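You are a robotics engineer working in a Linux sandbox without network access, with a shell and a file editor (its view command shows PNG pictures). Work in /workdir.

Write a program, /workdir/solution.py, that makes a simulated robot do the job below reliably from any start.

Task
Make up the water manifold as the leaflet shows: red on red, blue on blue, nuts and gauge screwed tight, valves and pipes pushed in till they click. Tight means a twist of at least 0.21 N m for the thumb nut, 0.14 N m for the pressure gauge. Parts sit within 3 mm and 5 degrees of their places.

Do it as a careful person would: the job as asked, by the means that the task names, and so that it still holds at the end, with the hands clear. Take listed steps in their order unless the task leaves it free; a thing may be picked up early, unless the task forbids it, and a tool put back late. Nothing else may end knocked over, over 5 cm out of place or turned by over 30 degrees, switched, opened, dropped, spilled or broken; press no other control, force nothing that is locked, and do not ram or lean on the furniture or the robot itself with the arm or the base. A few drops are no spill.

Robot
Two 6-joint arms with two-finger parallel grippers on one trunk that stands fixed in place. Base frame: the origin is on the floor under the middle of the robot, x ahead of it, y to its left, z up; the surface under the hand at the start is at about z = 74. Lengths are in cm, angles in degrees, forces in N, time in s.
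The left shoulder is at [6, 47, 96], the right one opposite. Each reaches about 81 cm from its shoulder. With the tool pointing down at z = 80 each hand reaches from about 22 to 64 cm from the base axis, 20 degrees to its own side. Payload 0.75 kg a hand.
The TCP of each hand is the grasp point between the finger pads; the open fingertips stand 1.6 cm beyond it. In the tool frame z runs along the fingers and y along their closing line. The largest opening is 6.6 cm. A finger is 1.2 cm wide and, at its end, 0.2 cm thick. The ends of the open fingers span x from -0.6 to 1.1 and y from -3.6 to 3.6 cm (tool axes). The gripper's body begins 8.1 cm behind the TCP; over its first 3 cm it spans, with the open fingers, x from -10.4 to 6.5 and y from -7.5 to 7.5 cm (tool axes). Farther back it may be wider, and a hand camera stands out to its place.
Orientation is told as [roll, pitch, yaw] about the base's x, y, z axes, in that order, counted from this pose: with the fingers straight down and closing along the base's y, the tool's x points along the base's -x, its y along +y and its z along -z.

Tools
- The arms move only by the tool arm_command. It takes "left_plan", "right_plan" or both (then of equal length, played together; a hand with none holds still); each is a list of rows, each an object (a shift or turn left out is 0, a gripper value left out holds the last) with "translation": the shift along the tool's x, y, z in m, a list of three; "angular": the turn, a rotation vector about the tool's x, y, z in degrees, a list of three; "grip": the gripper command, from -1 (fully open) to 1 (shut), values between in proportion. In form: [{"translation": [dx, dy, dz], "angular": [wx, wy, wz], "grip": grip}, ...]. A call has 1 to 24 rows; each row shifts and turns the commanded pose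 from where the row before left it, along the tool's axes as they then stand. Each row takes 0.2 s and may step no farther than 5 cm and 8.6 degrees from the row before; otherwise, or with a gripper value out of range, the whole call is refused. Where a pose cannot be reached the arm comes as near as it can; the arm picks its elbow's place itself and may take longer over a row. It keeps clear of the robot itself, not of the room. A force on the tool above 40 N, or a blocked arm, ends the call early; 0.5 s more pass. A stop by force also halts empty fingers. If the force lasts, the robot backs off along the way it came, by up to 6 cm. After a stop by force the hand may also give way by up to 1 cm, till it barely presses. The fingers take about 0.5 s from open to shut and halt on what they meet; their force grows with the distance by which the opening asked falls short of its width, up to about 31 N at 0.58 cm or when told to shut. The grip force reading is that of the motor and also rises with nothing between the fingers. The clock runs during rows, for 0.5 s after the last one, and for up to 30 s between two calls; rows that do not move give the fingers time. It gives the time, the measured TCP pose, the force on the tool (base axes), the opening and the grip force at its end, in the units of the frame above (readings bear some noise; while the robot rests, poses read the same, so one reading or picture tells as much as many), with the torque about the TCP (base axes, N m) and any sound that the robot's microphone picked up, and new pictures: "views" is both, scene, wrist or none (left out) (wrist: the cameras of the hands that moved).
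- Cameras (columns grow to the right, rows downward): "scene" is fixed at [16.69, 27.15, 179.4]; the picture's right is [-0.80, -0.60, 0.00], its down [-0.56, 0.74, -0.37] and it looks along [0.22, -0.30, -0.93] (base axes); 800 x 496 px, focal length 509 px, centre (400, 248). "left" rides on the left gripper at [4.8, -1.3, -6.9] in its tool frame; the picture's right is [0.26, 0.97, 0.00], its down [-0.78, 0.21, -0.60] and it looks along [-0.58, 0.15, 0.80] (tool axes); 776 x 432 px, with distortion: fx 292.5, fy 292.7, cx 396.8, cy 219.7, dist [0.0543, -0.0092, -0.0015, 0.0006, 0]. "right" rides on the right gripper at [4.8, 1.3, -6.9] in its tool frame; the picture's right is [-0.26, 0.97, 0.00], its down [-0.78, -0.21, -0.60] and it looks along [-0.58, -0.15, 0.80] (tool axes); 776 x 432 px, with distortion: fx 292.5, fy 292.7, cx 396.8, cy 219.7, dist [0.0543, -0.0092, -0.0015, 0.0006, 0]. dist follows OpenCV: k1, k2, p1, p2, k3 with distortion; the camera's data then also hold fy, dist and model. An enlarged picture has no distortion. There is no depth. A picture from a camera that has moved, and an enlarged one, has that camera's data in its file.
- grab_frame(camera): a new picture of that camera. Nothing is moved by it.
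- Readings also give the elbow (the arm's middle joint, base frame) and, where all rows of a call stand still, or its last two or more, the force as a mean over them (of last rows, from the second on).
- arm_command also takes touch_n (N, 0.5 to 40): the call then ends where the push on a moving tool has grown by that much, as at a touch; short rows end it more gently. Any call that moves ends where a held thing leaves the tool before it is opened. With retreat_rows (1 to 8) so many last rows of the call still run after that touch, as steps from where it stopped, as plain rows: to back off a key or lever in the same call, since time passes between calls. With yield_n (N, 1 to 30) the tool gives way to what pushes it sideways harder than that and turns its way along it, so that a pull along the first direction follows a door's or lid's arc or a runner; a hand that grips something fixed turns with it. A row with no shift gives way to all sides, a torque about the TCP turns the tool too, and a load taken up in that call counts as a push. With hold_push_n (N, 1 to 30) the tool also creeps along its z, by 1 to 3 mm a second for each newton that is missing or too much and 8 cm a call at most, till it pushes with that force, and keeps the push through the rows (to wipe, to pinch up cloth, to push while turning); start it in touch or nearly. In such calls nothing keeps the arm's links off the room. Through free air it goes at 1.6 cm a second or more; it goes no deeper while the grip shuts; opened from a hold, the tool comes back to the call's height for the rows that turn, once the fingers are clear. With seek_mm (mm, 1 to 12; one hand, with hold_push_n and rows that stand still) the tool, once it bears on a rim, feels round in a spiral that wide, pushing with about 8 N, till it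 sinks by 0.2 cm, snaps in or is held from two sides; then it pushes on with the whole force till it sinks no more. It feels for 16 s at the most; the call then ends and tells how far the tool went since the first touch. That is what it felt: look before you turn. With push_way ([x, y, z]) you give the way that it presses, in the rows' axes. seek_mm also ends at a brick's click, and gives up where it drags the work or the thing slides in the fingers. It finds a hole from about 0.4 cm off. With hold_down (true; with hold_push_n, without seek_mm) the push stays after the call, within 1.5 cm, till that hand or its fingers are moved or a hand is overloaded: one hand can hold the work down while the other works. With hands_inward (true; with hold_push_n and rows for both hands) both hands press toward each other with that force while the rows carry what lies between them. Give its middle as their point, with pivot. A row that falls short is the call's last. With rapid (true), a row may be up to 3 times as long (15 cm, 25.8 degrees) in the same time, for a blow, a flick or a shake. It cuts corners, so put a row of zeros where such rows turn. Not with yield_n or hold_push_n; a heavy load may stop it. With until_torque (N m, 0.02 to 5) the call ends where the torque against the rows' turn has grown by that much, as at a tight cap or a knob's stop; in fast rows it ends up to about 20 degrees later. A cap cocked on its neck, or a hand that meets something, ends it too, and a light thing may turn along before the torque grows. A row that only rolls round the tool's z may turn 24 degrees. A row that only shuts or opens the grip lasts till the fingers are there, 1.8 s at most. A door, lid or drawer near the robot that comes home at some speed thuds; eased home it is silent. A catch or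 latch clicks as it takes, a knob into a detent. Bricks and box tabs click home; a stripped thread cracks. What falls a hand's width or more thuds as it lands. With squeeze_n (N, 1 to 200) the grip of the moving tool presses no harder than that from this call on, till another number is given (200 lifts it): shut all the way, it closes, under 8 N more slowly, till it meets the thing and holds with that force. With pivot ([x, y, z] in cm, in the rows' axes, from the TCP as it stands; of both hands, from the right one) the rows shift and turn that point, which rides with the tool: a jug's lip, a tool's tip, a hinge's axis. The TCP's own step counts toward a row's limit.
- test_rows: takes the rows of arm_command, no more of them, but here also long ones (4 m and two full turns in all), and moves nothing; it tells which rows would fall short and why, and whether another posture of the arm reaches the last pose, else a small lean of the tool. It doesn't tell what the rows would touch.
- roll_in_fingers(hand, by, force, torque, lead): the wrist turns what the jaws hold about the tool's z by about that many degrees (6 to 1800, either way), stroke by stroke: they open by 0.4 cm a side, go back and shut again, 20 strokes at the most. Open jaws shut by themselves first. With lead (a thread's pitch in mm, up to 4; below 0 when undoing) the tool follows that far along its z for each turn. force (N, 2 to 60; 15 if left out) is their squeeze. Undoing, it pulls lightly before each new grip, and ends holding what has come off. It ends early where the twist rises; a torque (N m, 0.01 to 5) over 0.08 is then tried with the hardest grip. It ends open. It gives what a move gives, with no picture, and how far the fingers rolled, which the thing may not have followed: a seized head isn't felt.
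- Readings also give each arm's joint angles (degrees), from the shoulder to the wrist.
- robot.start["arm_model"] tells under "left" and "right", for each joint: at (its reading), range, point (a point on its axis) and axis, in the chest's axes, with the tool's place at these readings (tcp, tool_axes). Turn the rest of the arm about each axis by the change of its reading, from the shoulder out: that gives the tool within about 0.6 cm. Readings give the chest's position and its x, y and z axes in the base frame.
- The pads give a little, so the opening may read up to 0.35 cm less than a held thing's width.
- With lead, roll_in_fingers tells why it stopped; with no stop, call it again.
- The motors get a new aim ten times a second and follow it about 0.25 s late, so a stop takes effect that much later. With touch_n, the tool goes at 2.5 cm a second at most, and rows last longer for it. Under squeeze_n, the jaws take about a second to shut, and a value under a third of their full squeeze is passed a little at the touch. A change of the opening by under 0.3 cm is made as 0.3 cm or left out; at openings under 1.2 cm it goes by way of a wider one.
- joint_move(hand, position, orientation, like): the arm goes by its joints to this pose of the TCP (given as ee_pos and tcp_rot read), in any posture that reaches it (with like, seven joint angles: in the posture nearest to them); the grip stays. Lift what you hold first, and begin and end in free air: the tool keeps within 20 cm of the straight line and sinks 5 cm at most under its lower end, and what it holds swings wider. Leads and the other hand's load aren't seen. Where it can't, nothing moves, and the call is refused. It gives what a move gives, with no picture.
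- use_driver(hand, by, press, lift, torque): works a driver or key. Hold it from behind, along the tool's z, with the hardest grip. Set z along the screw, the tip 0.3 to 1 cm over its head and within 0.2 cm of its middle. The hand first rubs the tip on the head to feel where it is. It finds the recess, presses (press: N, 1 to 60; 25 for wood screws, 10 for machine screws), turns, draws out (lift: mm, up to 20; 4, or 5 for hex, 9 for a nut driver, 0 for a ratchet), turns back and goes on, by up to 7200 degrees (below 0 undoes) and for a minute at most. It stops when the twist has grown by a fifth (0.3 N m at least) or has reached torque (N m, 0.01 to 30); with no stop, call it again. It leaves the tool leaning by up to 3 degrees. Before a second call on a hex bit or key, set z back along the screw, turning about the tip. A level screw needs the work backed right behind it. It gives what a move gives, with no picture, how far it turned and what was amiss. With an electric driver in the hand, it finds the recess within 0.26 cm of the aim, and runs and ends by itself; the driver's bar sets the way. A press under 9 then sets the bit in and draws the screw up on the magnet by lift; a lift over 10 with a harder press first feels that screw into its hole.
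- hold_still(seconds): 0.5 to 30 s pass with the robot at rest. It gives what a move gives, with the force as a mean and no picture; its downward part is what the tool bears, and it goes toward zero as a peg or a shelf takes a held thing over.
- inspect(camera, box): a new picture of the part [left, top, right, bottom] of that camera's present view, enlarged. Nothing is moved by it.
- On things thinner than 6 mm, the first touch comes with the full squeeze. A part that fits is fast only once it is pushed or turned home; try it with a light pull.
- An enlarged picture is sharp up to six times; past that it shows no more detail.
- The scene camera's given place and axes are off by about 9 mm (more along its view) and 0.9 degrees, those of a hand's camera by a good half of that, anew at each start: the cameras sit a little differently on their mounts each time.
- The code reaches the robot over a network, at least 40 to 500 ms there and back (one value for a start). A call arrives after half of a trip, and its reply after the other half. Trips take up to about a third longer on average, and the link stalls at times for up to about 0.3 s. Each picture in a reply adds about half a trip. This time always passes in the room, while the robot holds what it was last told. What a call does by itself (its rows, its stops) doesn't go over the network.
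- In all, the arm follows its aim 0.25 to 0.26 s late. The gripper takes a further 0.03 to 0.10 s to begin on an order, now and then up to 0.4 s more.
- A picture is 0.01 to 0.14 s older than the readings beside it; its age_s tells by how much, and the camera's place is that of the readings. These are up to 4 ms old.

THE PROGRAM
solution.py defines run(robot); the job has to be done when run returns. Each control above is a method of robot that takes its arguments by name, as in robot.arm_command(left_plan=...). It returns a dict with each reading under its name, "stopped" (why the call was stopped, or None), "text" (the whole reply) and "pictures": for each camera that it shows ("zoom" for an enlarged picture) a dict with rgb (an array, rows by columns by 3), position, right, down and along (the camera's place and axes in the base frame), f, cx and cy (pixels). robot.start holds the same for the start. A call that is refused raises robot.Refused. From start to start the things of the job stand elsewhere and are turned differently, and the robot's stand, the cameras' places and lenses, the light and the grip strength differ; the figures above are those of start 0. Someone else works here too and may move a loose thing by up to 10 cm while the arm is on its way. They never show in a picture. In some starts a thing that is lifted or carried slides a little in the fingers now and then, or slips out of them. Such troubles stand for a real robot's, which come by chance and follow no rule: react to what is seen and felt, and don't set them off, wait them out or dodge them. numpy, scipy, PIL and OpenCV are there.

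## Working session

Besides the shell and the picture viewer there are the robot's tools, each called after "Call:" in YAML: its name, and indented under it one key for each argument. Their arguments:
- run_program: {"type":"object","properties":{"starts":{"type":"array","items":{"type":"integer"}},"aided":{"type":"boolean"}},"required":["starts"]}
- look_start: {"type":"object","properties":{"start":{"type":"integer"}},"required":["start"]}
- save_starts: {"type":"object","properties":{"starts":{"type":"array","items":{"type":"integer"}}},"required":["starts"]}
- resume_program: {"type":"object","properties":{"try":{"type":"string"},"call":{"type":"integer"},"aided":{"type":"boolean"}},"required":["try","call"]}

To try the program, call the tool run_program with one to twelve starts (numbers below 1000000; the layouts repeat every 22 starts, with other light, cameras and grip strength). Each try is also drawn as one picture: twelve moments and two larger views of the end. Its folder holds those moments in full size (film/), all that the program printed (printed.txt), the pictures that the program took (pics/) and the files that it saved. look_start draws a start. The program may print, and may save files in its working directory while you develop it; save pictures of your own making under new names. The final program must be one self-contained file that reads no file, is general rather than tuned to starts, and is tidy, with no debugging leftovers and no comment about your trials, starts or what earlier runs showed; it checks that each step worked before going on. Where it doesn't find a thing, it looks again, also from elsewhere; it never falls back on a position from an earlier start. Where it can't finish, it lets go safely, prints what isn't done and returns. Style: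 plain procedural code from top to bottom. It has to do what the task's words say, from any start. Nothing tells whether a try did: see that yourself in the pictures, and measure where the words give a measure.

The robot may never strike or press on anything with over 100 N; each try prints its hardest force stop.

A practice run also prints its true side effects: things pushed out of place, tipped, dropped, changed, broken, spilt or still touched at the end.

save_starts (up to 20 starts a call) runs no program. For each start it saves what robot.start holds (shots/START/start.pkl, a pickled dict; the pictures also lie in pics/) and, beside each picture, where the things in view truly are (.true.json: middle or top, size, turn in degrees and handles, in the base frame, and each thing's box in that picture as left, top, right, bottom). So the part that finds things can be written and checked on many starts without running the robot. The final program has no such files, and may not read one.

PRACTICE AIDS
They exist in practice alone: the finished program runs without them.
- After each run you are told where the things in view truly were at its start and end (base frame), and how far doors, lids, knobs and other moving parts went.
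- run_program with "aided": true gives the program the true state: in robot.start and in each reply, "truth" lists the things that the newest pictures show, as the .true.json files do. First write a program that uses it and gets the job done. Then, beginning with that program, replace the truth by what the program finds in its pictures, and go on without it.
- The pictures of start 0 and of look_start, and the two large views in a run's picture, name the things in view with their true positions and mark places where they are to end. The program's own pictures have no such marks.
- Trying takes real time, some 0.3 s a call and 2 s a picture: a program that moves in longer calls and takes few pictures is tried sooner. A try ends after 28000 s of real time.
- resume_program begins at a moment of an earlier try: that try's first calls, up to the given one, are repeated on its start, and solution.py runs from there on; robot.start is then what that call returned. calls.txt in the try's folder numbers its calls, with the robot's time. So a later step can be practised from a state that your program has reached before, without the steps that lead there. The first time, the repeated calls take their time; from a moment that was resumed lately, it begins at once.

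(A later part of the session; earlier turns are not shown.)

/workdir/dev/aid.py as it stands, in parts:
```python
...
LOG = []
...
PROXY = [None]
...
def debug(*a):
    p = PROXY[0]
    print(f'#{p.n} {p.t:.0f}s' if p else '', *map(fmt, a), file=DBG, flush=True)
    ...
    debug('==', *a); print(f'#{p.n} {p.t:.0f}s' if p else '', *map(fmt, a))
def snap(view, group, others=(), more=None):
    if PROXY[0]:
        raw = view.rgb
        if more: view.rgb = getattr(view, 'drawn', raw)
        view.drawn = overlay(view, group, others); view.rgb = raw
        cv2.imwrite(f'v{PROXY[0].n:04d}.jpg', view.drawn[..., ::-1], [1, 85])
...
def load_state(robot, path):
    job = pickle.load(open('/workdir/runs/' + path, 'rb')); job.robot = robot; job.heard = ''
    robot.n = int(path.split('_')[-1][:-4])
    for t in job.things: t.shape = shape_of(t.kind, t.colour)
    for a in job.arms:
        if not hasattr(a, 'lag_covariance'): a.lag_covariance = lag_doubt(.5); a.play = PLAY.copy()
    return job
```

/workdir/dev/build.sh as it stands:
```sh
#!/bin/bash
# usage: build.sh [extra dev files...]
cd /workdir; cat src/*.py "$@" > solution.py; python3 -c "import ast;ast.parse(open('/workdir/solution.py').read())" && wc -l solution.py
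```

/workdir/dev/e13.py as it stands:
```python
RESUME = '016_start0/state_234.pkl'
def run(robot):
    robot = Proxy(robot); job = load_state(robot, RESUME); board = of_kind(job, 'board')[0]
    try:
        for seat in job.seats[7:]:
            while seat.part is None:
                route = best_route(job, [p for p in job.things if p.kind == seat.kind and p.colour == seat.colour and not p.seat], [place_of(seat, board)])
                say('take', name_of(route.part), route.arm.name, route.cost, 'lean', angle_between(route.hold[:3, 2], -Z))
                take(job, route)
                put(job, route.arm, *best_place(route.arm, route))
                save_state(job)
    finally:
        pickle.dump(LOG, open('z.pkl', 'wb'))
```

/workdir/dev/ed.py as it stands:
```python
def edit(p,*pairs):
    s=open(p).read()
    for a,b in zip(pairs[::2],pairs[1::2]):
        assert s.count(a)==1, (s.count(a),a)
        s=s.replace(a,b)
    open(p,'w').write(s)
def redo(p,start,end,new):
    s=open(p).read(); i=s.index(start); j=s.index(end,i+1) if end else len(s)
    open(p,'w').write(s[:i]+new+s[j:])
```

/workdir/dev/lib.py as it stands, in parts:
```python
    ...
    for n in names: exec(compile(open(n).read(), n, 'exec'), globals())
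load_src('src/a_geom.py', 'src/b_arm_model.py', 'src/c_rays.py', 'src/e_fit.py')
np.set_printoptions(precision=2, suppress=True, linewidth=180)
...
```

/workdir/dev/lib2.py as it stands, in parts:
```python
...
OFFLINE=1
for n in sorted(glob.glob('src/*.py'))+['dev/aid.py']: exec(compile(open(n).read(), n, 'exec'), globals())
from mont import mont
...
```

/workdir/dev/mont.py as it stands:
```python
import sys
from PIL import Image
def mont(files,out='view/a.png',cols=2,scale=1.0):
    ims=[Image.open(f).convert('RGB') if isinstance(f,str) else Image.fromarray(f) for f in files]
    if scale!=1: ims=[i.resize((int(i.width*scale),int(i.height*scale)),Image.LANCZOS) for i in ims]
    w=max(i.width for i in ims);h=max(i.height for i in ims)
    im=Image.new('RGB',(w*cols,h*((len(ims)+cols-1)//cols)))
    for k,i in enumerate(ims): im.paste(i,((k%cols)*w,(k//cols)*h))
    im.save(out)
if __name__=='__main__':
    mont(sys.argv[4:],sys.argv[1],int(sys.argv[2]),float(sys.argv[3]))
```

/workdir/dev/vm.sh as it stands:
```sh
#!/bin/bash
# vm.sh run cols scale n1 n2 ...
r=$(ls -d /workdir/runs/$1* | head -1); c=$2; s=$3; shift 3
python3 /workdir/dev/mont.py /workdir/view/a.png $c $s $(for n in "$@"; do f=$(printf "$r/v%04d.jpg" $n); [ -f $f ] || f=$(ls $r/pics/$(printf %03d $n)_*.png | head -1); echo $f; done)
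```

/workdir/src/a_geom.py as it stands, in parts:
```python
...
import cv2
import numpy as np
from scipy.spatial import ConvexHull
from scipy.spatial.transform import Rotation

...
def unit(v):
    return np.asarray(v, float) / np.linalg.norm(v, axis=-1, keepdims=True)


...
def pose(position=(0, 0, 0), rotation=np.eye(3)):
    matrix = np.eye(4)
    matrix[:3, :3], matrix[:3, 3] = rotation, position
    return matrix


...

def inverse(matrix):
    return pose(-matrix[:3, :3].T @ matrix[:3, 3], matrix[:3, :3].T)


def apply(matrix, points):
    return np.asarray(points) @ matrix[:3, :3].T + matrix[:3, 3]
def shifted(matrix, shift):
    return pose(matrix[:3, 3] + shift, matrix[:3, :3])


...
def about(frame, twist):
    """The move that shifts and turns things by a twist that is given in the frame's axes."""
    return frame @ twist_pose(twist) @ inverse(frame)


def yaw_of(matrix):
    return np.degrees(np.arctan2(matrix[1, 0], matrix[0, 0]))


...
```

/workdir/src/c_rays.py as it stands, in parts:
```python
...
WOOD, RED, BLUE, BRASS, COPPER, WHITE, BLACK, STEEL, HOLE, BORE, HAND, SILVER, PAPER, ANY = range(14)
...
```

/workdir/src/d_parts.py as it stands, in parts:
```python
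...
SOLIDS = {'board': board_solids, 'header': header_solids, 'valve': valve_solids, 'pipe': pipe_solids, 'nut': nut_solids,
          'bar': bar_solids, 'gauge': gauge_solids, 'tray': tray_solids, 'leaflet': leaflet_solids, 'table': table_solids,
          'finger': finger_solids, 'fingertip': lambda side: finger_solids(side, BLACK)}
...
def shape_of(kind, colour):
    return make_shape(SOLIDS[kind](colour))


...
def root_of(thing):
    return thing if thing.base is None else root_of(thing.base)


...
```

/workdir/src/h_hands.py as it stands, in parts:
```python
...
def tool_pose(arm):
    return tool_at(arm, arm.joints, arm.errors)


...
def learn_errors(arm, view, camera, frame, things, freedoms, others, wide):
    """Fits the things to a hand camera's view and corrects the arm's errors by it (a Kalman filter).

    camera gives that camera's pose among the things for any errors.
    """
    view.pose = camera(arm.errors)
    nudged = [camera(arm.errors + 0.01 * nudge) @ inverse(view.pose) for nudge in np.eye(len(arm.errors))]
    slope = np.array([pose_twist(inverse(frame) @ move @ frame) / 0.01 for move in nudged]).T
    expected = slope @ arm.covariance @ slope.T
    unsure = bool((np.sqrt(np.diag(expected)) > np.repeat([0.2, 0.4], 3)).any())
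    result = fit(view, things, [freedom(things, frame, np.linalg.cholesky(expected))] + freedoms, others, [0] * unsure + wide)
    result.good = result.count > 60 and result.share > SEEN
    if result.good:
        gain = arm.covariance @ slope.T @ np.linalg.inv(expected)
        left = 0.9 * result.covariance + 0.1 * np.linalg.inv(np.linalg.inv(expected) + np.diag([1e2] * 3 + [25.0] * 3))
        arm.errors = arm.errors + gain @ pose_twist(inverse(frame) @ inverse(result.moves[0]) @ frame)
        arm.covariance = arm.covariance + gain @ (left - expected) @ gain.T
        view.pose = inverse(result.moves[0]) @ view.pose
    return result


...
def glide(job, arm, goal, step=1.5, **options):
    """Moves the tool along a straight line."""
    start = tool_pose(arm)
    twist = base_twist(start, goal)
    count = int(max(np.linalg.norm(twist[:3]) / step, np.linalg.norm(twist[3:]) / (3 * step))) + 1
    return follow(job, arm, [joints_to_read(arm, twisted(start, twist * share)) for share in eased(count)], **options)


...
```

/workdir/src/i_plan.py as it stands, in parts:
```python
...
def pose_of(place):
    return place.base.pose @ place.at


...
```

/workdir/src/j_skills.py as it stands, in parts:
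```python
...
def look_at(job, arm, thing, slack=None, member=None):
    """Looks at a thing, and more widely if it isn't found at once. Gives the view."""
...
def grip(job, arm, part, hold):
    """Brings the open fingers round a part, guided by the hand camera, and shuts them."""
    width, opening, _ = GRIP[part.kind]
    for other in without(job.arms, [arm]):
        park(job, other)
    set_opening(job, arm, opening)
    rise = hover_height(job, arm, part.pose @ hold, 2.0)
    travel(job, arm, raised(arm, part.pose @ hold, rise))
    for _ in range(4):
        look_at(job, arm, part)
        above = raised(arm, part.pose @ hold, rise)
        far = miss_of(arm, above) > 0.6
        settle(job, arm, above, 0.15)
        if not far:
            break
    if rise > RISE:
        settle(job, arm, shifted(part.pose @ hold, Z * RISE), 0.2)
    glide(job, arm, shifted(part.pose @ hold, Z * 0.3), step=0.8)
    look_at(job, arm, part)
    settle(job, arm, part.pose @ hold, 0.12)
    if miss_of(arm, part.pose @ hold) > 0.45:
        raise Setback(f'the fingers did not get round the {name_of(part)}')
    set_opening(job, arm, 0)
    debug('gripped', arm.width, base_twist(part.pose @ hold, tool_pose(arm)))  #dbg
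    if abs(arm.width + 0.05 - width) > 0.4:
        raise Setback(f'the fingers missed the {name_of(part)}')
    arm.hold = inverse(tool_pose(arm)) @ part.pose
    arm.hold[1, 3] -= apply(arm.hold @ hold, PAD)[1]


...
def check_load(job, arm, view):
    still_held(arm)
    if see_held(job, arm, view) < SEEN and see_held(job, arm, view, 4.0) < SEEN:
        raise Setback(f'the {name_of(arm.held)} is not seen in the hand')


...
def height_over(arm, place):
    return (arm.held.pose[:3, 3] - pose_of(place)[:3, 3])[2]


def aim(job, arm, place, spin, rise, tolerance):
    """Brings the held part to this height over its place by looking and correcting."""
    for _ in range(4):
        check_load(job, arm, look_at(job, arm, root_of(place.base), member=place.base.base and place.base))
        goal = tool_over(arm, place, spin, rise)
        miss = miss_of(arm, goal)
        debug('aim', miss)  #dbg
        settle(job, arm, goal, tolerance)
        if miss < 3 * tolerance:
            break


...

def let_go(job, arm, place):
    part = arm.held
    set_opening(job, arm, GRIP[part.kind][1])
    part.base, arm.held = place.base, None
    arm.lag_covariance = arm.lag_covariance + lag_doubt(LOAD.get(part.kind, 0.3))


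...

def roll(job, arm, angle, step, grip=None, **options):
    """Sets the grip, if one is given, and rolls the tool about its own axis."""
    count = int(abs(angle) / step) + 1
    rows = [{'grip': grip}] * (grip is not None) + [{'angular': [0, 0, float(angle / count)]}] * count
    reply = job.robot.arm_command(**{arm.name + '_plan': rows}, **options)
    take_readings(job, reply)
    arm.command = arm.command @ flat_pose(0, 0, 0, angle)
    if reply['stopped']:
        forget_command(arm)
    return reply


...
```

```bash
cd /workdir && awk -F'[# ]' '$2>=246 && $2<=262 || $2>=296' runs/018_start0/debug.txt | cut -c1-190; dev/vm.sh 018 2 1 $(ls runs/018_start0/v*.jpg | sed 's/.*v0*//;s/.jpg//' | awk '$1>=250 && $1<=262' | tail -2) $(ls runs/018_start0/v*.jpg | sed 's/.*v0*//;s/.jpg//' | tail -3 | head -2)
```

```text
#246 503s look 894 0.90 [-0.09  0.01  0.02  0.01 -0.02  0.08]
#246 503s   focus board 717 0.90 [ 0.09 -0.02 -0.    0.    0.   -0.03]
#246 503s   focus header 255 0.83 [-0.03  0.01  0.   -0.   -0.    0.25]
#246 503s held 269 0.83 [ 0.02 -0.   -0.03 -0.21  0.62 -0.59]
#246 503s aim 0.12
#247 505s look 896 0.91 [-0.03  0.   -0.   -0.   -0.02  0.01]
#247 505s   focus board 722 0.90 [-0.02  0.   -0.    0.    0.    0.01]
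#247 505s   focus header 256 0.86 [-0.    0.    0.    0.   -0.    0.04]
#247 505s held 268 0.84 [ 0.   -0.   -0.    0.03  0.07 -0.14]
#247 505s aim 0.47
#248 507s   settle 0.15 [ 0.06  0.14  0.   -0.04  0.11  0.48]
#249 508s   settle 0.10 [ 0.05  0.09  0.01 -0.04  0.11  0.38]
#250 509s look 769 0.88 [-0.02 -0.02  0.01  0.03 -0.02  0.01]
#250 509s   focus board 625 0.87 [-0.05  0.02  0.   -0.   -0.   -0.09]
#250 509s   focus header 244 0.80 [ 0.02 -0.01  0.    0.   -0.    0.06]
#250 509s held 272 0.82 [ 0.01 -0.   -0.01 -0.16  0.07 -0.05]
#250 509s aim 0.08
#251 512s lower to 1.20 at 2.12 [ 0.28 -0.1   0.92 -0.44 -0.67 -0.04] [-0.16  1.55  1.27 -0.3  -0.8  -0.07]
#252 516s wiggle to 1.20 at 2.02 [ 0.11 -0.23  0.82 -0.94 -0.59 -0.31] [ 0.15 -0.21  0.74 -0.07 -0.04 -0.23]
#254 519s look 701 0.89 [-0.02  0.    0.02 -0.02  0.01  0.01]
#254 519s   focus board 550 0.88 [-0.01 -0.02  0.    0.    0.   -0.02]
#254 519s   focus header 184 0.87 [ 0.01 -0.01  0.    0.   -0.   -0.07]
#254 519s held 261 0.82 [-0.02  0.   -0.09  0.58  0.03  1.9 ]
#254 519s aim 0.21
#255 521s   settle 0.06 [ 0.03  0.02  0.13 -0.04  0.14 -0.1 ]
#256 522s lower to 1.20 at 1.52 [ 0.01 -0.03  0.32 -0.22  0.11  0.06] [-0.16  1.2   0.79  0.35 -0.58 -0.23]
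#257 524s press 3 at 0.59 [ 0.22 -0.09  0.59 -0.16 -0.8  -0.04] [ 0.01  2.04  1.21 -0.69 -0.5   0.06] [5.2, -7.0, 17.9] 2.48
#258 526s == arm_command stopped: None heard: snap
#258 526s press 9 at -0.08 [-0.02  0.03 -0.08  0.37  0.22 -0.02] [ 0.07  2.79  1.26 -0.33 -0.06 -0.01] [-5.1, 9.2, 15.6] 2.46
#262 531s look 659 0.89 [-0.05 -0.01  0.02 -0.04  0.01 -0.02]
#262 531s   focus valve 23 0.87 [-0.01  0.05  0.1  -0.36 -0.01 -5.11]
#262 531s == put red valve True [-0.05 -0.01  0.1   0.01 -0.36 -5.11]
#262 531s == take red valve left 3.05 lean 20.00
#297 589s look 163 0.93 [ 0.01 -0.01 -0.   -0.06 -0.03 -0.  ]
#297 589s held 265 0.88 [-0.03 -0.02  0.03 -2.56 -0.24 -3.74]
#299 595s look 680 0.79 [ 0.09 -0.01 -0.02 -0.15 -0.04  0.06]
#299 595s   focus board 278 0.63 [-0.   -0.06 -0.   -0.    0.    0.3 ]
#299 595s   focus header 1 0.00 [-0.01 -0.02  0.    0.   -0.    0.  ]
#299 595s held 262 0.77 [-0.02 -0.    0.06  0.03  0.33 -0.14]
#299 595s aim 0.66
#300 597s   settle 0.30 [ 0.09 -0.02 -0.67  0.67  0.08 -0.21]
#301 598s   settle 0.13 [ 0.06  0.07  0.12  0.17 -0.05 -0.02]
#302 599s look 520 0.90 [ 0.04  0.   -0.01  0.01 -0.02  0.04]
#302 599s   focus board 95 0.84 [ 0.04  0.01  0.   -0.   -0.    0.04]
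#302 599s   focus header 3 0.00 [-0.05 -0.05  0.01  0.   -0.   -0.  ]
#302 599s held 264 0.78 [-0.    0.    0.01  0.04  0.24 -0.05]
#302 599s aim 0.19
#303 600s look 456 0.88 [ 0.02 -0.01  0.02  0.08 -0.02  0.  ]
#303 600s   focus board 34 0.68 [ 0.05  0.03 -0.   -0.   -0.   -0.12]
#303 600s   focus header 3 0.00 [-0.15 -0.12  0.02  0.   -0.   -0.  ]
#303 600s held 262 0.79 [-0.    0.    0.    0.02 -0.02 -0.  ]
#303 600s aim 0.73
#304 602s   settle 0.21 [ 0.19 -0.01  0.14 -0.15 -0.07 -0.05]
#305 604s   settle 0.19 [ 0.06  0.08  0.01  0.17 -0.06  0.01]
#306 605s   settle 0.29 [ 0.06 -0.24  0.4  -0.6  -0.02 -0.16]
#307 606s   settle 0.27 [ 0.06  0.12 -0.13  0.31 -0.33 -0.17]
#308 607s look 400 0.88 [ 0.03 -0.01  0.01 -0.   -0.05  0.03]
#308 607s   focus board 5 0.00 [ 0.   -0.01 -0.    0.    0.    0.01]
#308 607s   focus header 2 0.00 [ 0.   -0.01 -0.   -0.    0.    0.01]
#309 608s look 421 0.89 [ 0.01 -0.01 -0.01  0.02  0.   -0.  ]
#309 608s   focus board 5 0.00 [ 0.    0.45 -0.   -0.    0.   -0.06]
#309 608s   focus header 1 0.00 [ 0.    0.45 -0.   -0.    0.   -0.06]
```

View /workdir/view/a.png

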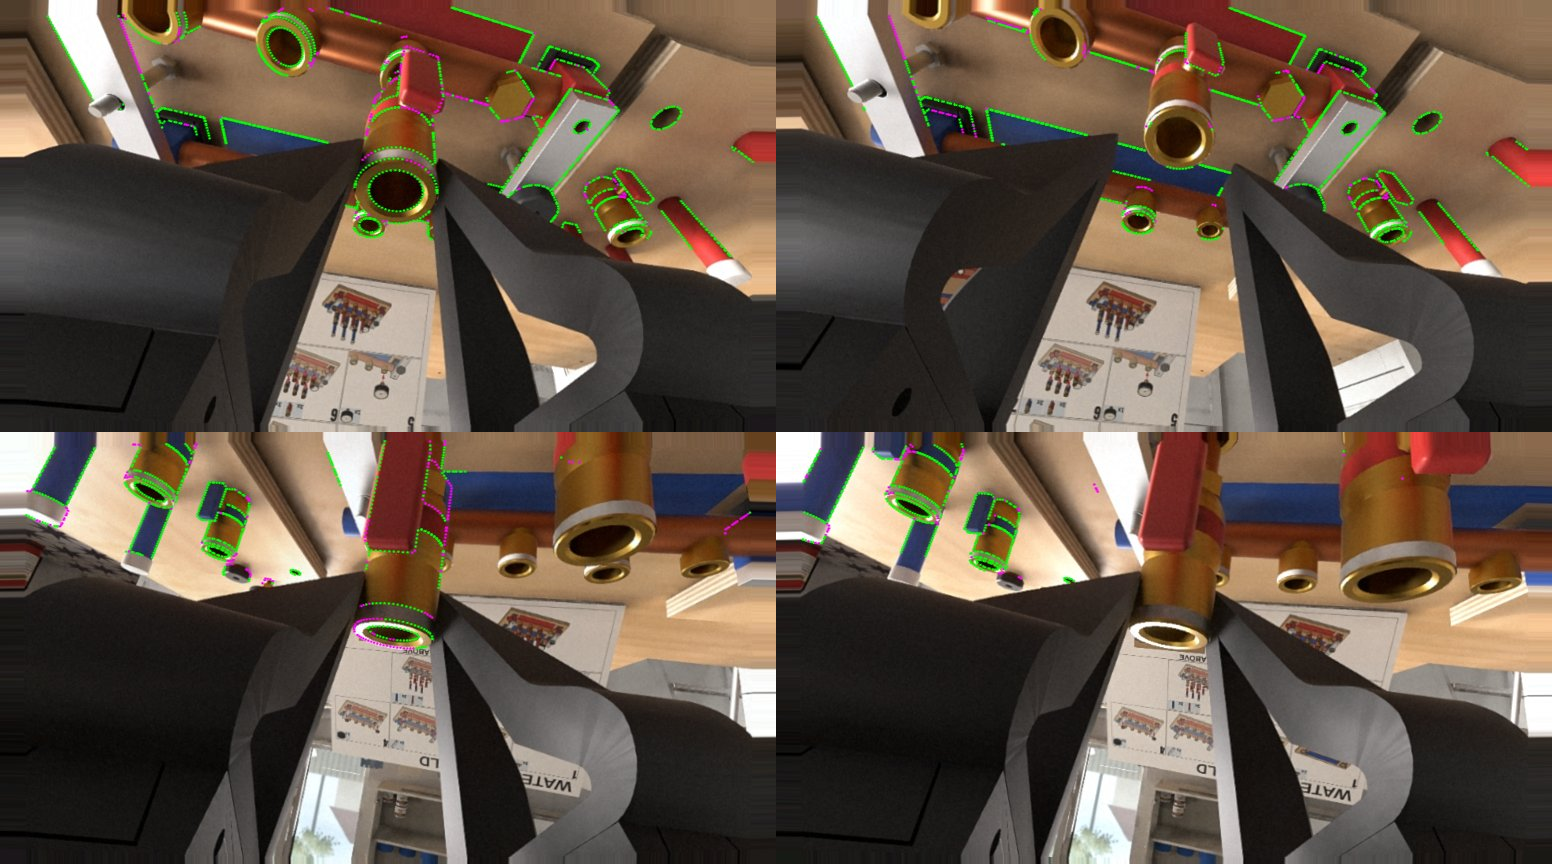

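```bash
cd /workdir && cat > /tmp/p.py <<'E'
exec(open('/workdir/dev/ed.py').read())
edit('src/a_geom.py', '''def inverse(matrix):
    return pose(-matrix[:3, :3].T @ matrix[:3, 3], matrix[:3, :3].T)


''', '', "import numpy as np\n", "import numpy as np\nfrom numpy.linalg import inv as inverse, norm\n")
import glob
for f in glob.glob('src/*.py'):
    s=open(f).read().replace('np.linalg.norm','norm').replace('np.linalg.inv','inverse'); open(f,'w').write(s)
edit('dev/aid.py', "for t in job.things: t.shape = shape_of(t.kind, t.colour)", "for t in job.things: t.shape = shape_of(t.kind, t.colour); t.pose = pose(t.pose[:3, 3], Rotation.from_matrix(t.pose[:3, :3]).as_matrix())")
E
python3 /tmp/p.py; python3 - <<'E'
import pickle, numpy as np
j=pickle.load(open('/workdir/runs/018_start0/state_286.pkl','rb'))
print([(t.kind, float('%.1e'%np.abs(t.pose[:3,:3].T@t.pose[:3,:3]-np.eye(3)).max())) for t in j.things if t.kind in('board','header')])
for r in ('017','018'):
  L=pickle.load(open(f'/workdir/runs/{r}_start0/z.pkl','rb'))
  for i,(n,k,r) in enumerate(L):
    if r.get('truth') and i<32:
        v=[t for t in r['truth'] if t['name']=='shutoff valve' and (t['centre'][2]>79 or abs(t['centre'][0]-47)<1 and t['centre'][1]>0)]
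        print(235+i,[({a:b for a,b in t.items() if a in('centre','yaw','size')}) for t in v])
E
```

```text
[('board', 0.004), ('header', 0.015), ('header', 0.0041)]
235 [{'centre': [47.0, 21.2, 78.2], 'size': [2.6, 3.8, 7.6], 'yaw': -89.0}]
236 [{'centre': [47.0, 21.2, 78.2], 'size': [2.6, 3.8, 7.6], 'yaw': -89.0}]
237 [{'centre': [47.0, 21.2, 78.2], 'size': [2.6, 3.8, 7.6], 'yaw': -89.0}]
238 [{'centre': [47.0, 21.2, 78.2], 'size': [2.6, 3.8, 7.6], 'yaw': -89.0}]
239 [{'centre': [47.0, 21.2, 78.2], 'size': [2.6, 3.8, 7.6], 'yaw': -89.0}]
240 [{'centre': [47.0, 21.2, 78.2], 'size': [2.6, 3.8, 7.6], 'yaw': -89.0}]
241 [{'centre': [47.0, 21.2, 78.2], 'size': [2.6, 3.8, 7.6], 'yaw': -89.0}]
242 [{'centre': [47.0, 21.2, 78.2], 'size': [2.6, 3.8, 7.6], 'yaw': -89.0}]
243 [{'centre': [47.0, 21.2, 78.2], 'size': [2.6, 3.8, 7.6], 'yaw': -89.0}]
244 [{'centre': [47.0, 21.2, 78.2], 'size': [2.6, 3.8, 7.6], 'yaw': -89.0}]
245 [{'centre': [33.9, 21.0, 81.7], 'size': [2.6, 3.8, 7.6], 'yaw': -89.0}, {'centre': [47.0, 21.2, 78.2], 'size': [2.6, 3.8, 7.6], 'yaw': -89.0}]
246 [{'centre': [33.9, 21.0, 81.7], 'size': [2.6, 3.8, 7.6], 'yaw': -89.0}, {'centre': [47.0, 21.2, 78.2], 'size': [2.6, 3.8, 7.6], 'yaw': -89.0}]
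247 [{'centre': [34.6, 2.5, 87.2], 'size': [2.6, 3.8, 7.6], 'yaw': -91.0}, {'centre': [47.0, 21.2, 78.2], 'size': [2.6, 3.8, 7.6], 'yaw': -89.0}]
248 [{'centre': [34.6, 2.5, 87.2], 'size': [2.6, 3.8, 7.6], 'yaw': -91.0}, {'centre': [47.0, 21.2, 78.2], 'size': [2.6, 3.8, 7.6], 'yaw': -89.0}]
249 [{'centre': [34.6, 2.5, 87.2], 'size': [2.6, 3.8, 7.6], 'yaw': -91.0}, {'centre': [47.0, 21.2, 78.2], 'size': [2.6, 3.8, 7.6], 'yaw': -89.0}]
250 [{'centre': [34.5, 2.4, 86.1], 'size': [2.6, 3.8, 7.6], 'yaw': -92.0}, {'centre': [47.0, 21.2, 78.2], 'size': [2.6, 3.8, 7.6], 'yaw': -89.0}]
251 [{'centre': [34.5, 2.4, 86.3], 'size': [2.6, 3.8, 7.6], 'yaw': -92.0}, {'centre': [47.0, 21.2, 78.2], 'size': [2.6, 3.8, 7.6], 'yaw': -89.0}]
252 [{'centre': [34.4, 2.4, 86.1], 'size': [2.6, 3.8, 7.6], 'yaw': -92.0}, {'centre': [47.0, 21.2, 78.2], 'size': [2.6, 3.8, 7.6], 'yaw': -89.0}]
253 [{'centre': [34.4, 2.4, 86.0], 'size': [2.6, 3.8, 7.6], 'yaw': -92.0}, {'centre': [47.0, 21.2, 78.2], 'size': [2.6, 3.8, 7.6], 'yaw': -89.0}]
254 [{'centre': [34.3, 2.3, 85.1], 'size': [2.6, 3.8, 7.6], 'yaw': -92.0}, {'centre': [47.0, 21.2, 78.2], 'size': [2.6, 3.8, 7.6], 'yaw': -89.0}]
255 [{'centre': [34.3, 2.4, 84.3], 'size': [2.6, 3.8, 7.6], 'yaw': -92.0}, {'centre': [47.0, 21.2, 78.2], 'size': [2.6, 3.8, 7.6], 'yaw': -89.0}]
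256 [{'centre': [34.4, 2.4, 83.8], 'size': [2.6, 3.8, 7.6], 'yaw': -92.0}, {'centre': [47.0, 21.2, 78.2], 'size': [2.6, 3.8, 7.6], 'yaw': -89.0}]
257 [{'centre': [34.3, 2.4, 83.8], 'size': [2.6, 3.8, 7.6], 'yaw': -93.0}, {'centre': [47.0, 21.2, 78.2], 'size': [2.6, 3.8, 7.6], 'yaw': -89.0}]
258 [{'centre': [34.3, 2.4, 83.8], 'size': [2.6, 3.8, 7.6], 'yaw': -93.0}, {'centre': [47.0, 21.2, 78.2], 'size': [2.6, 3.8, 7.6], 'yaw': -89.0}]
259 [{'centre': [34.2, 2.5, 83.8], 'size': [2.6, 3.8, 7.6], 'yaw': -95.0}, {'centre': [47.0, 21.2, 78.2], 'size': [2.6, 3.8, 7.6], 'yaw': -89.0}]
260 [{'centre': [34.2, 2.5, 83.8], 'size': [2.6, 3.8, 7.6], 'yaw': -95.0}, {'centre': [47.0, 21.2, 78.2], 'size': [2.6, 3.8, 7.6], 'yaw': -89.0}]
261 [{'centre': [34.2, 2.5, 83.8], 'size': [2.6, 3.8, 7.6], 'yaw': -95.0}, {'centre': [47.0, 21.2, 78.2], 'size': [2.6, 3.8, 7.6], 'yaw': -89.0}]
262 [{'centre': [34.2, 2.5, 83.8], 'size': [2.6, 3.8, 7.6], 'yaw': -95.0}, {'centre': [47.0, 21.2, 78.2], 'size': [2.6, 3.8, 7.6], 'yaw': -89.0}]
263 [{'centre': [34.2, 2.5, 83.8], 'size': [2.6, 3.8, 7.6], 'yaw': -95.0}, {'centre': [47.0, 21.2, 78.2], 'size': [2.6, 3.8, 7.6], 'yaw': -89.0}]
264 [{'centre': [34.2, 2.5, 83.8], 'size': [2.6, 3.8, 7.6], 'yaw': -95.0}, {'centre': [47.0, 21.2, 78.2], 'size': [2.6, 3.8, 7.6], 'yaw': -89.0}]
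265 [{'centre': [34.2, 2.5, 83.8], 'size': [2.6, 3.8, 7.6], 'yaw': -95.0}, {'centre': [47.0, 21.2, 78.2], 'size': [2.6, 3.8, 7.6], 'yaw': -89.0}]
266 [{'centre': [34.2, 2.5, 83.8], 'size': [2.6, 3.8, 7.6], 'yaw': -95.0}, {'centre': [47.0, 21.2, 78.2], 'size': [2.6, 3.8, 7.6], 'yaw': -89.0}]
235 [{'centre': [47.0, 21.2, 78.2], 'size': [2.6, 3.8, 7.6], 'yaw': -89.0}]
236 [{'centre': [47.0, 21.2, 78.2], 'size': [2.6, 3.8, 7.6], 'yaw': -89.0}]
237 [{'centre': [47.0, 21.2, 78.2], 'size': [2.6, 3.8, 7.6], 'yaw': -89.0}]
238 [{'centre': [47.0, 21.2, 78.2], 'size': [2.6, 3.8, 7.6], 'yaw': -89.0}]
239 [{'centre': [47.0, 21.2, 78.2], 'size': [2.6, 3.8, 7.6], 'yaw': -89.0}]
240 [{'centre': [47.0, 21.2, 78.2], 'size': [2.6, 3.8, 7.6], 'yaw': -89.0}]
241 [{'centre': [47.0, 21.2, 78.2], 'size': [2.6, 3.8, 7.6], 'yaw': -89.0}]
242 [{'centre': [47.0, 21.2, 78.2], 'size': [2.6, 3.8, 7.6], 'yaw': -89.0}]
243 [{'centre': [33.8, 21.0, 81.7], 'size': [2.6, 3.8, 7.6], 'yaw': -89.0}, {'centre': [47.0, 21.2, 78.2], 'size': [2.6, 3.8, 7.6], 'yaw': -89.0}]
244 [{'centre': [33.8, 21.0, 81.7], 'size': [2.6, 3.8, 7.6], 'yaw': -89.0}, {'centre': [47.0, 21.2, 78.2], 'size': [2.6, 3.8, 7.6], 'yaw': -89.0}]
245 [{'centre': [34.5, 2.5, 87.2], 'size': [2.6, 3.8, 7.6], 'yaw': -91.0}, {'centre': [47.0, 21.2, 78.2], 'size': [2.6, 3.8, 7.6], 'yaw': -89.0}]
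246 [{'centre': [34.5, 2.5, 87.2], 'size': [2.6, 3.8, 7.6], 'yaw': -91.0}, {'centre': [47.0, 21.2, 78.2], 'size': [2.6, 3.8, 7.6], 'yaw': -89.0}]
247 [{'centre': [34.5, 2.5, 87.2], 'size': [2.6, 3.8, 7.6], 'yaw': -91.0}, {'centre': [47.0, 21.2, 78.2], 'size': [2.6, 3.8, 7.6], 'yaw': -89.0}]
248 [{'centre': [34.5, 2.5, 86.0], 'size': [2.6, 3.8, 7.6], 'yaw': -91.0}, {'centre': [47.0, 21.2, 78.2], 'size': [2.6, 3.8, 7.6], 'yaw': -89.0}]
249 [{'centre': [34.5, 2.5, 86.1], 'size': [2.6, 3.8, 7.6], 'yaw': -91.0}, {'centre': [47.0, 21.2, 78.2], 'size': [2.6, 3.8, 7.6], 'yaw': -89.0}]
250 [{'centre': [34.5, 2.5, 86.1], 'size': [2.6, 3.8, 7.6], 'yaw': -91.0}, {'centre': [47.0, 21.2, 78.2], 'size': [2.6, 3.8, 7.6], 'yaw': -89.0}]
251 [{'centre': [34.6, 2.4, 85.8], 'size': [2.6, 3.8, 7.6], 'yaw': -92.0}, {'centre': [47.0, 21.2, 78.2], 'size': [2.6, 3.8, 7.6], 'yaw': -89.0}]
252 [{'centre': [34.6, 2.1, 85.8], 'size': [2.6, 3.8, 7.6], 'yaw': -94.0}, {'centre': [47.0, 21.2, 78.2], 'size': [2.6, 3.8, 7.6], 'yaw': -89.0}]
253 [{'centre': [34.4, 2.4, 86.2], 'size': [2.6, 3.8, 7.6], 'yaw': -94.0}, {'centre': [47.0, 21.2, 78.2], 'size': [2.6, 3.8, 7.6], 'yaw': -89.0}]
254 [{'centre': [34.4, 2.4, 86.3], 'size': [2.6, 3.8, 7.6], 'yaw': -94.0}, {'centre': [47.0, 21.2, 78.2], 'size': [2.6, 3.8, 7.6], 'yaw': -89.0}]
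255 [{'centre': [34.5, 2.4, 86.2], 'size': [2.6, 3.8, 7.6], 'yaw': -92.0}, {'centre': [47.0, 21.2, 78.2], 'size': [2.6, 3.8, 7.6], 'yaw': -89.0}]
256 [{'centre': [34.4, 2.4, 85.2], 'size': [2.6, 3.8, 7.6], 'yaw': -93.0}, {'centre': [47.0, 21.2, 78.2], 'size': [2.6, 3.8, 7.6], 'yaw': -89.0}]
257 [{'centre': [34.4, 2.4, 84.3], 'size': [2.6, 3.8, 7.6], 'yaw': -94.0}, {'centre': [47.0, 21.2, 78.2], 'size': [2.6, 3.8, 7.6], 'yaw': -89.0}]
258 [{'centre': [34.3, 2.5, 83.8], 'size': [2.6, 3.8, 7.6], 'yaw': -97.0}, {'centre': [47.0, 21.2, 78.2], 'size': [2.6, 3.8, 7.6], 'yaw': -89.0}]
259 [{'centre': [34.3, 2.5, 83.9], 'size': [2.6, 3.8, 7.6], 'yaw': -97.0}, {'centre': [47.0, 21.2, 78.2], 'size': [2.6, 3.8, 7.6], 'yaw': -89.0}]
260 [{'centre': [34.3, 2.5, 83.8], 'size': [2.6, 3.8, 7.6], 'yaw': -97.0}, {'centre': [47.0, 21.2, 78.2], 'size': [2.6, 3.8, 7.6], 'yaw': -89.0}]
261 [{'centre': [34.3, 2.5, 83.8], 'size': [2.6, 3.8, 7.6], 'yaw': -97.0}, {'centre': [47.0, 21.2, 78.2], 'size': [2.6, 3.8, 7.6], 'yaw': -89.0}]
262 [{'centre': [34.3, 2.5, 83.8], 'size': [2.6, 3.8, 7.6], 'yaw': -97.0}, {'centre': [47.0, 21.2, 78.2], 'size': [2.6, 3.8, 7.6], 'yaw': -89.0}]
263 [{'centre': [34.3, 2.5, 83.8], 'size': [2.6, 3.8, 7.6], 'yaw': -97.0}, {'centre': [47.0, 21.2, 78.2], 'size': [2.6, 3.8, 7.6], 'yaw': -89.0}]
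264 [{'centre': [34.3, 2.5, 83.8], 'size': [2.6, 3.8, 7.6], 'yaw': -97.0}, {'centre': [47.0, 21.2, 78.2], 'size': [2.6, 3.8, 7.6], 'yaw': -89.0}]
265 [{'centre': [34.3, 2.5, 83.8], 'size': [2.6, 3.8, 7.6], 'yaw': -97.0}, {'centre': [47.0, 21.2, 78.2], 'size': [2.6, 3.8, 7.6], 'yaw': -89.0}]
266 [{'centre': [34.3, 2.5, 83.8], 'size': [2.6, 3.8, 7.6], 'yaw': -97.0}, {'centre': [47.0, 21.2, 78.2], 'size': [2.6, 3.8, 7.6], 'yaw': -89.0}]
```

```bash
cd /workdir && cat > /tmp/p.py <<'E'
exec(open('/workdir/dev/ed.py').read())
edit('src/j_skills.py', "def aim(job, arm, place, spin, rise, tolerance):", '''def look_at_place(job, arm, place):
    check_load(job, arm, look_at(job, arm, root_of(place.base), member=place.base.base and place.base))


def aim(job, arm, place, spin, rise, tolerance):''',
"""    for _ in range(4):
        check_load(job, arm, look_at(job, arm, root_of(place.base), member=place.base.base and place.base))
""", """    for _ in range(4):
        look_at_place(job, arm, place)
""",
"def roll(job", '''def swivel(job, arm, place):
    """Turns the held valve in its socket till its handle points as the leaflet shows."""
    for _ in range(4):
        look_at_place(job, arm, place)
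        error = yaw_of(inverse(pose_of(place)) @ arm.held.pose)
        debug('swivel', error, height_over(arm, place))  #dbg
        if abs(error) < 1.3:
            return
        glide(job, arm, about(pose_of(place), (0, 0, 0, 0, 0, -error)) @ tool_pose(arm), free=False)


def roll(job''',
"""        let_go(job, arm, place)
    glide(job, arm, shifted(tool_pose(arm), Z * 3), step=0.8)""", """        if place.seat and part.kind == 'valve':
            swivel(job, arm, place)
        let_go(job, arm, place)
    glide(job, arm, shifted(tool_pose(arm), Z * 3), step=0.8)""")
edit('dev/aid.py', "        raw = view.rgb\n", """        raw = view.rgb
        with open('cases.pkl', 'ab') as f: pickle.dump((PROXY[0].n, more, view.pose, [(getattr(t, 'kind', None) or SHAPES[id(t.shape)][0], getattr(t, 'colour', None) or SHAPES[id(t.shape)][1], t.pose) for t in group], [(t.kind, t.colour, t.pose) for t in others], LOG[-1][2].get('truth')), f)
""", "def snap(view,", """SHAPES = {id(shape_of(k, c)): (k, c) for k in SOLIDS for c in ((RED, BLUE) if k in ('header', 'valve', 'pipe', 'tray') else (-1, 1) if 'finger' in k else (None,))}
def snap(view,""")
E
python3 /tmp/p.py && dev/build.sh dev/aid.py dev/e13.py
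```

```text
1600 solution.py
```

Call:
resume_program:
  try: "016_start0"
  call: 234
  aided: true

```text
start 0: the program crashed; ended at 1144 s after 372 calls; force stops 0; side effects: none; picture: runs/019_start0/film.png
truly, at the start (base frame, cm): manifold backboard middle [40.3, -0.4, 78.3], turned -89.0 degrees; hot header middle [46.8, 38.2, 79.4], turned 1.0 degrees; clamp bar middle [54.1, 26.9, 77.0], turned 1.0 degrees; cold header middle [45.3, -44.5, 79.4], turned -3.0 degrees; clamp bar middle [52.8, -33.3, 77.0], turned -3.0 degrees; shutoff valve middle [34.0, 20.9, 78.2], turned -89.0 degrees; branch pipe middle [34.4, 27.9, 79.3], turned -89.0 degrees; shutoff valve middle [40.5, 21.1, 78.2], turned -89.0 degrees; branch pipe middle [40.9, 28.1, 79.3], turned -89.0 degrees; shutoff valve middle [47.0, 21.2, 78.2], turned -89.0 degrees; branch pipe middle [47.4, 28.2, 79.3], turned -89.0 degrees; thumb nut middle [60.4, 29.6, 77.2], turned -89.0 degrees; shutoff valve middle [32.8, -26.9, 78.2], turned -93.0 degrees; branch pipe middle [33.1, -33.9, 79.3], turned -93.0 degrees; shutoff valve middle [39.3, -27.2, 78.2], turned -93.0 degrees; branch pipe middle [39.6, -34.2, 79.3], turned -93.0 degrees
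truly, at the end (base frame, cm): manifold backboard middle [40.4, -0.5, 78.3], turned -89.0 degrees; hot header middle [34.9, -1.3, 79.0], turned -89.0 degrees; clamp bar middle [40.3, 12.4, 80.8], turned -89.0 degrees; cold header middle [45.9, -1.1, 79.0], turned -89.0 degrees; clamp bar middle [40.6, -13.2, 80.8], turned 91.0 degrees; shutoff valve middle [34.3, 2.4, 83.8], turned -92.0 degrees; branch pipe middle [34.9, 2.3, 90.5], turned -1.0 degrees; shutoff valve middle [34.3, -3.4, 83.8], turned -91.0 degrees; branch pipe middle [34.9, -3.4, 90.5], turned 1.0 degrees; shutoff valve middle [34.4, -9.3, 83.8], turned -87.0 degrees; branch pipe middle [35.0, -9.3, 90.5], turned -162.0 degrees; thumb nut middle [40.2, 12.3, 82.2], turned -31.0 degrees; shutoff valve middle [45.4, -9.0, 83.8], turned -91.0 degrees; branch pipe middle [45.9, 2.5, 90.5], turned 76.0 degrees; shutoff valve middle [45.3, 2.5, 83.8], turned -91.0 degrees; branch pipe middle [45.9, -3.4, 90.5], turned 164.0 degrees
2  0.17 -0.39 -0.65 -1.82]
#271 546s take red valve left 3.05 lean 20.00
#295 588s arm_command stopped: None heard: snap
#300 595s put red valve True [-0.13 -0.06  0.12 -0.31  0.27 -0.22]
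#300 595s take red valve left 12.09 lean 40.00
#324 640s arm_command stopped: None heard: snap
#329 647s put red valve True [-0.05  0.03  0.13 -0.49  0.66  0.44]
#329 647s take blue valve right 7.70 lean 30.00
#354 701s arm_command stopped: None heard: snap
#359 708s put blue valve True [-0.01 -0.03  0.04 -0.24 -0.18  0.18]
#359 708s take blue valve right 2.97 lean 20.00
#387 759s arm_command stopped: None heard: snap
#394 769s put blue valve True [ 0.09 -0.21  0.14 -1.37  0.06 -0.74]
#394 769s take blue valve right 2.50 lean 10.00
#416 807s arm_command stopped: None heard: snap
#421 814s put blue valve True [-0.   -0.11  0.08 -1.08 -1.09  1.9 ]
#421 814s take red pipe left 2.16 lean 10.00
#449 868s arm_command stopped: None heard: snap
#453 873s put red pipe True [-0.02  0.01 -0.19 -0.13 -0.35 -0.18]
#453 873s take red pipe left 3.02 lean 20.00
#479 919s arm_command stopped: None heard: snap
#483 924s put red pipe True [ 0.01  0.01 -0.15 -0.07  0.04  0.05]
#483 924s take red pipe left 7.62 lean 30.00
#510 970s arm_command stopped: None heard: snap
#514 975s put red pipe True [-0.05 -0.04 -0.2  -0.19 -0.02  0.07]
#514 975s take blue pipe right 5.59 lean 40.00
#547 1042s arm_command stopped: None heard: snap
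#551 1048s put blue pipe True [ 0.06  0.06 -0.08 -0.04  0.08 -0.21]
#551 1048s take blue pipe right 3.44 lean 30.00
#575 1091s arm_command stopped: None heard: snap
#579 1096s put blue pipe True [ 0.09 -0.01 -0.09  0.21  0.37 -0.22]
#579 1096s take blue pipe right 2.64 lean 20.00
#601 1136s arm_command stopped: None heard: snap
Traceback (most recent call last):
  File "solution.py", line 1597, in run
    put(job, route.arm, *best_place(route.arm, route))
    ~~~^^^^^^^^^^^^^^^^^^^^^^^^^^^^^^^^^^^^^^^^^^^^^^^
  File "solution.py", line 1510, in put
    look_at(job, arm, part, (0.08, 0.08, 0.2, 0.6, 0.6, slack_of(part)[5]))
    ~~~~~~~^^^^^^^^^^^^^^^^^^^^^^^^^^^^^^^^^^^^^^^^^^^^^^^^^^^^^^^^^^^^^^^^
  File "solution.py", line 1268, in look_at
    raise Setback(f'the {name_of(thing)} is not where it was')
<run_path>.Setback: the blue pipe is not where it was
```

```bash
cd /workdir; grep -E "swivel|press|wiggle|lower to" runs/019_start0/debug.txt | awk '{printf "%s %s %s %s %s %s %s| ", $1,$3,$4,$5,$6,$7,$8} /swivel/{print ""}' | cut -c1-330 | head -40; tail -8 runs/019_start0/debug.txt | cut -c1-150; dev/vm.sh 019 2 1 $(ls runs/019_start0/v*.jpg | sed 's/.*v0*//;s/.jpg//' | tail -4)
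```

```text
#253 lower to 1.20 at 2.11 [| #254 wiggle to 1.20 at 2.06 [| #259 lower to 1.20 at 2.11 [| #260 wiggle to 1.20 at 1.43 [| #261 press 3 at 0.68 [ 0.11| #262 press 9 at 0.10 [ 0.05| #264 swivel -3.73 0.18   | 
#266 swivel -1.45 0.19   | 
#268 swivel -1.29 0.19   | 
#293 lower to 1.20 at 1.47 [-0.02| #294 press 3 at 0.63 [ 0.07| #295 press 9 at 0.05 [-0.01 0.1| #297 swivel -0.97 0.09   | 
#320 lower to 1.20 at 1.89 [| #321 wiggle to 1.20 at 1.34 [| #322 press 3 at 0.51 [ 0.07| #323 press 9 at 0.41 [ 0.06| #324 press 15 at -0.06 [ 0.03| #326 swivel 1.02 0.03   | 
#352 lower to 1.20 at 1.57 [| #353 press 3 at 0.57 [ 0.33| #354 press 9 at 0.06 [ 0.1| #356 swivel -0.74 0.12   | 
#384 lower to 1.20 at 1.96 [| #385 wiggle to 1.20 at 1.46 [| #386 press 3 at 0.63 [ 0.17| #387 press 9 at 0.05 [ 0.14| #389 swivel -1.35 0.08   | 
#391 swivel -0.37 0.07   | 
#414 lower to 1.20 at 1.45 [-0.01| #415 press 3 at 0.52 [ 0.06| #416 press 9 at 0.06 [ 0.02| #418 swivel 0.28 0.13   | 
#447 lower to 1.20 at 1.62 [| #448 press 3 at -0.18 [ 0.05| #449 press 9 at -0.29 [ 0.| #477 lower to 1.20 at 1.19 [| #478 press 3 at -0.22 [-0. -0.03| #479 press 9 at -0.31 [ 0.01| #508 lower to 1.20 at 1.38 [| #509 press 3 at -0.10 [ 0.06| #510 press 9 at -0.18 [-0.05 0.03| #544 lower to 1.20 at 1.73 [| #545 wiggle to 1.20 at 
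#599 1133s lower to 1.20 at 1.25 [ 0.06  0.02  0.05  0.1   0.15 -0.16] [ 0.13  1.01  0.62 -0.11 -0.44 -0.22]
#600 1135s press 3 at -0.13 [ 0.08  0.06 -0.13  0.02  0.16  0.15] [ 0.14  1.47  0.97 -0.26 -0.21  0.11] [9.7, 7.0, 14.9] 1.43
#601 1136s == arm_command stopped: None heard: snap
#601 1136s press 9 at -0.24 [ 0.02 -0.02 -0.24 -0.07  0.27  0.08] [ 0.15  3.    1.1  -0.6   0.73  0.32] [4.5, 3.6, 17.8] 1.45
#605 1142s look 844 0.90 [ 0.04  0.04 -0.03 -0.02 -0.02 -0.02]
#605 1142s   focus pipe 14 0.00 [ 0.03 -0.03 -0.05  0.24 -0.05 -0.34]
#606 1143s look 843 0.89 [ 0.01  0.01 -0.01  0.    0.02 -0.01]
#606 1143s   focus pipe 13 0.00 [-0.01 -0.01 -0.24  0.44  0.08 -0.21]
```

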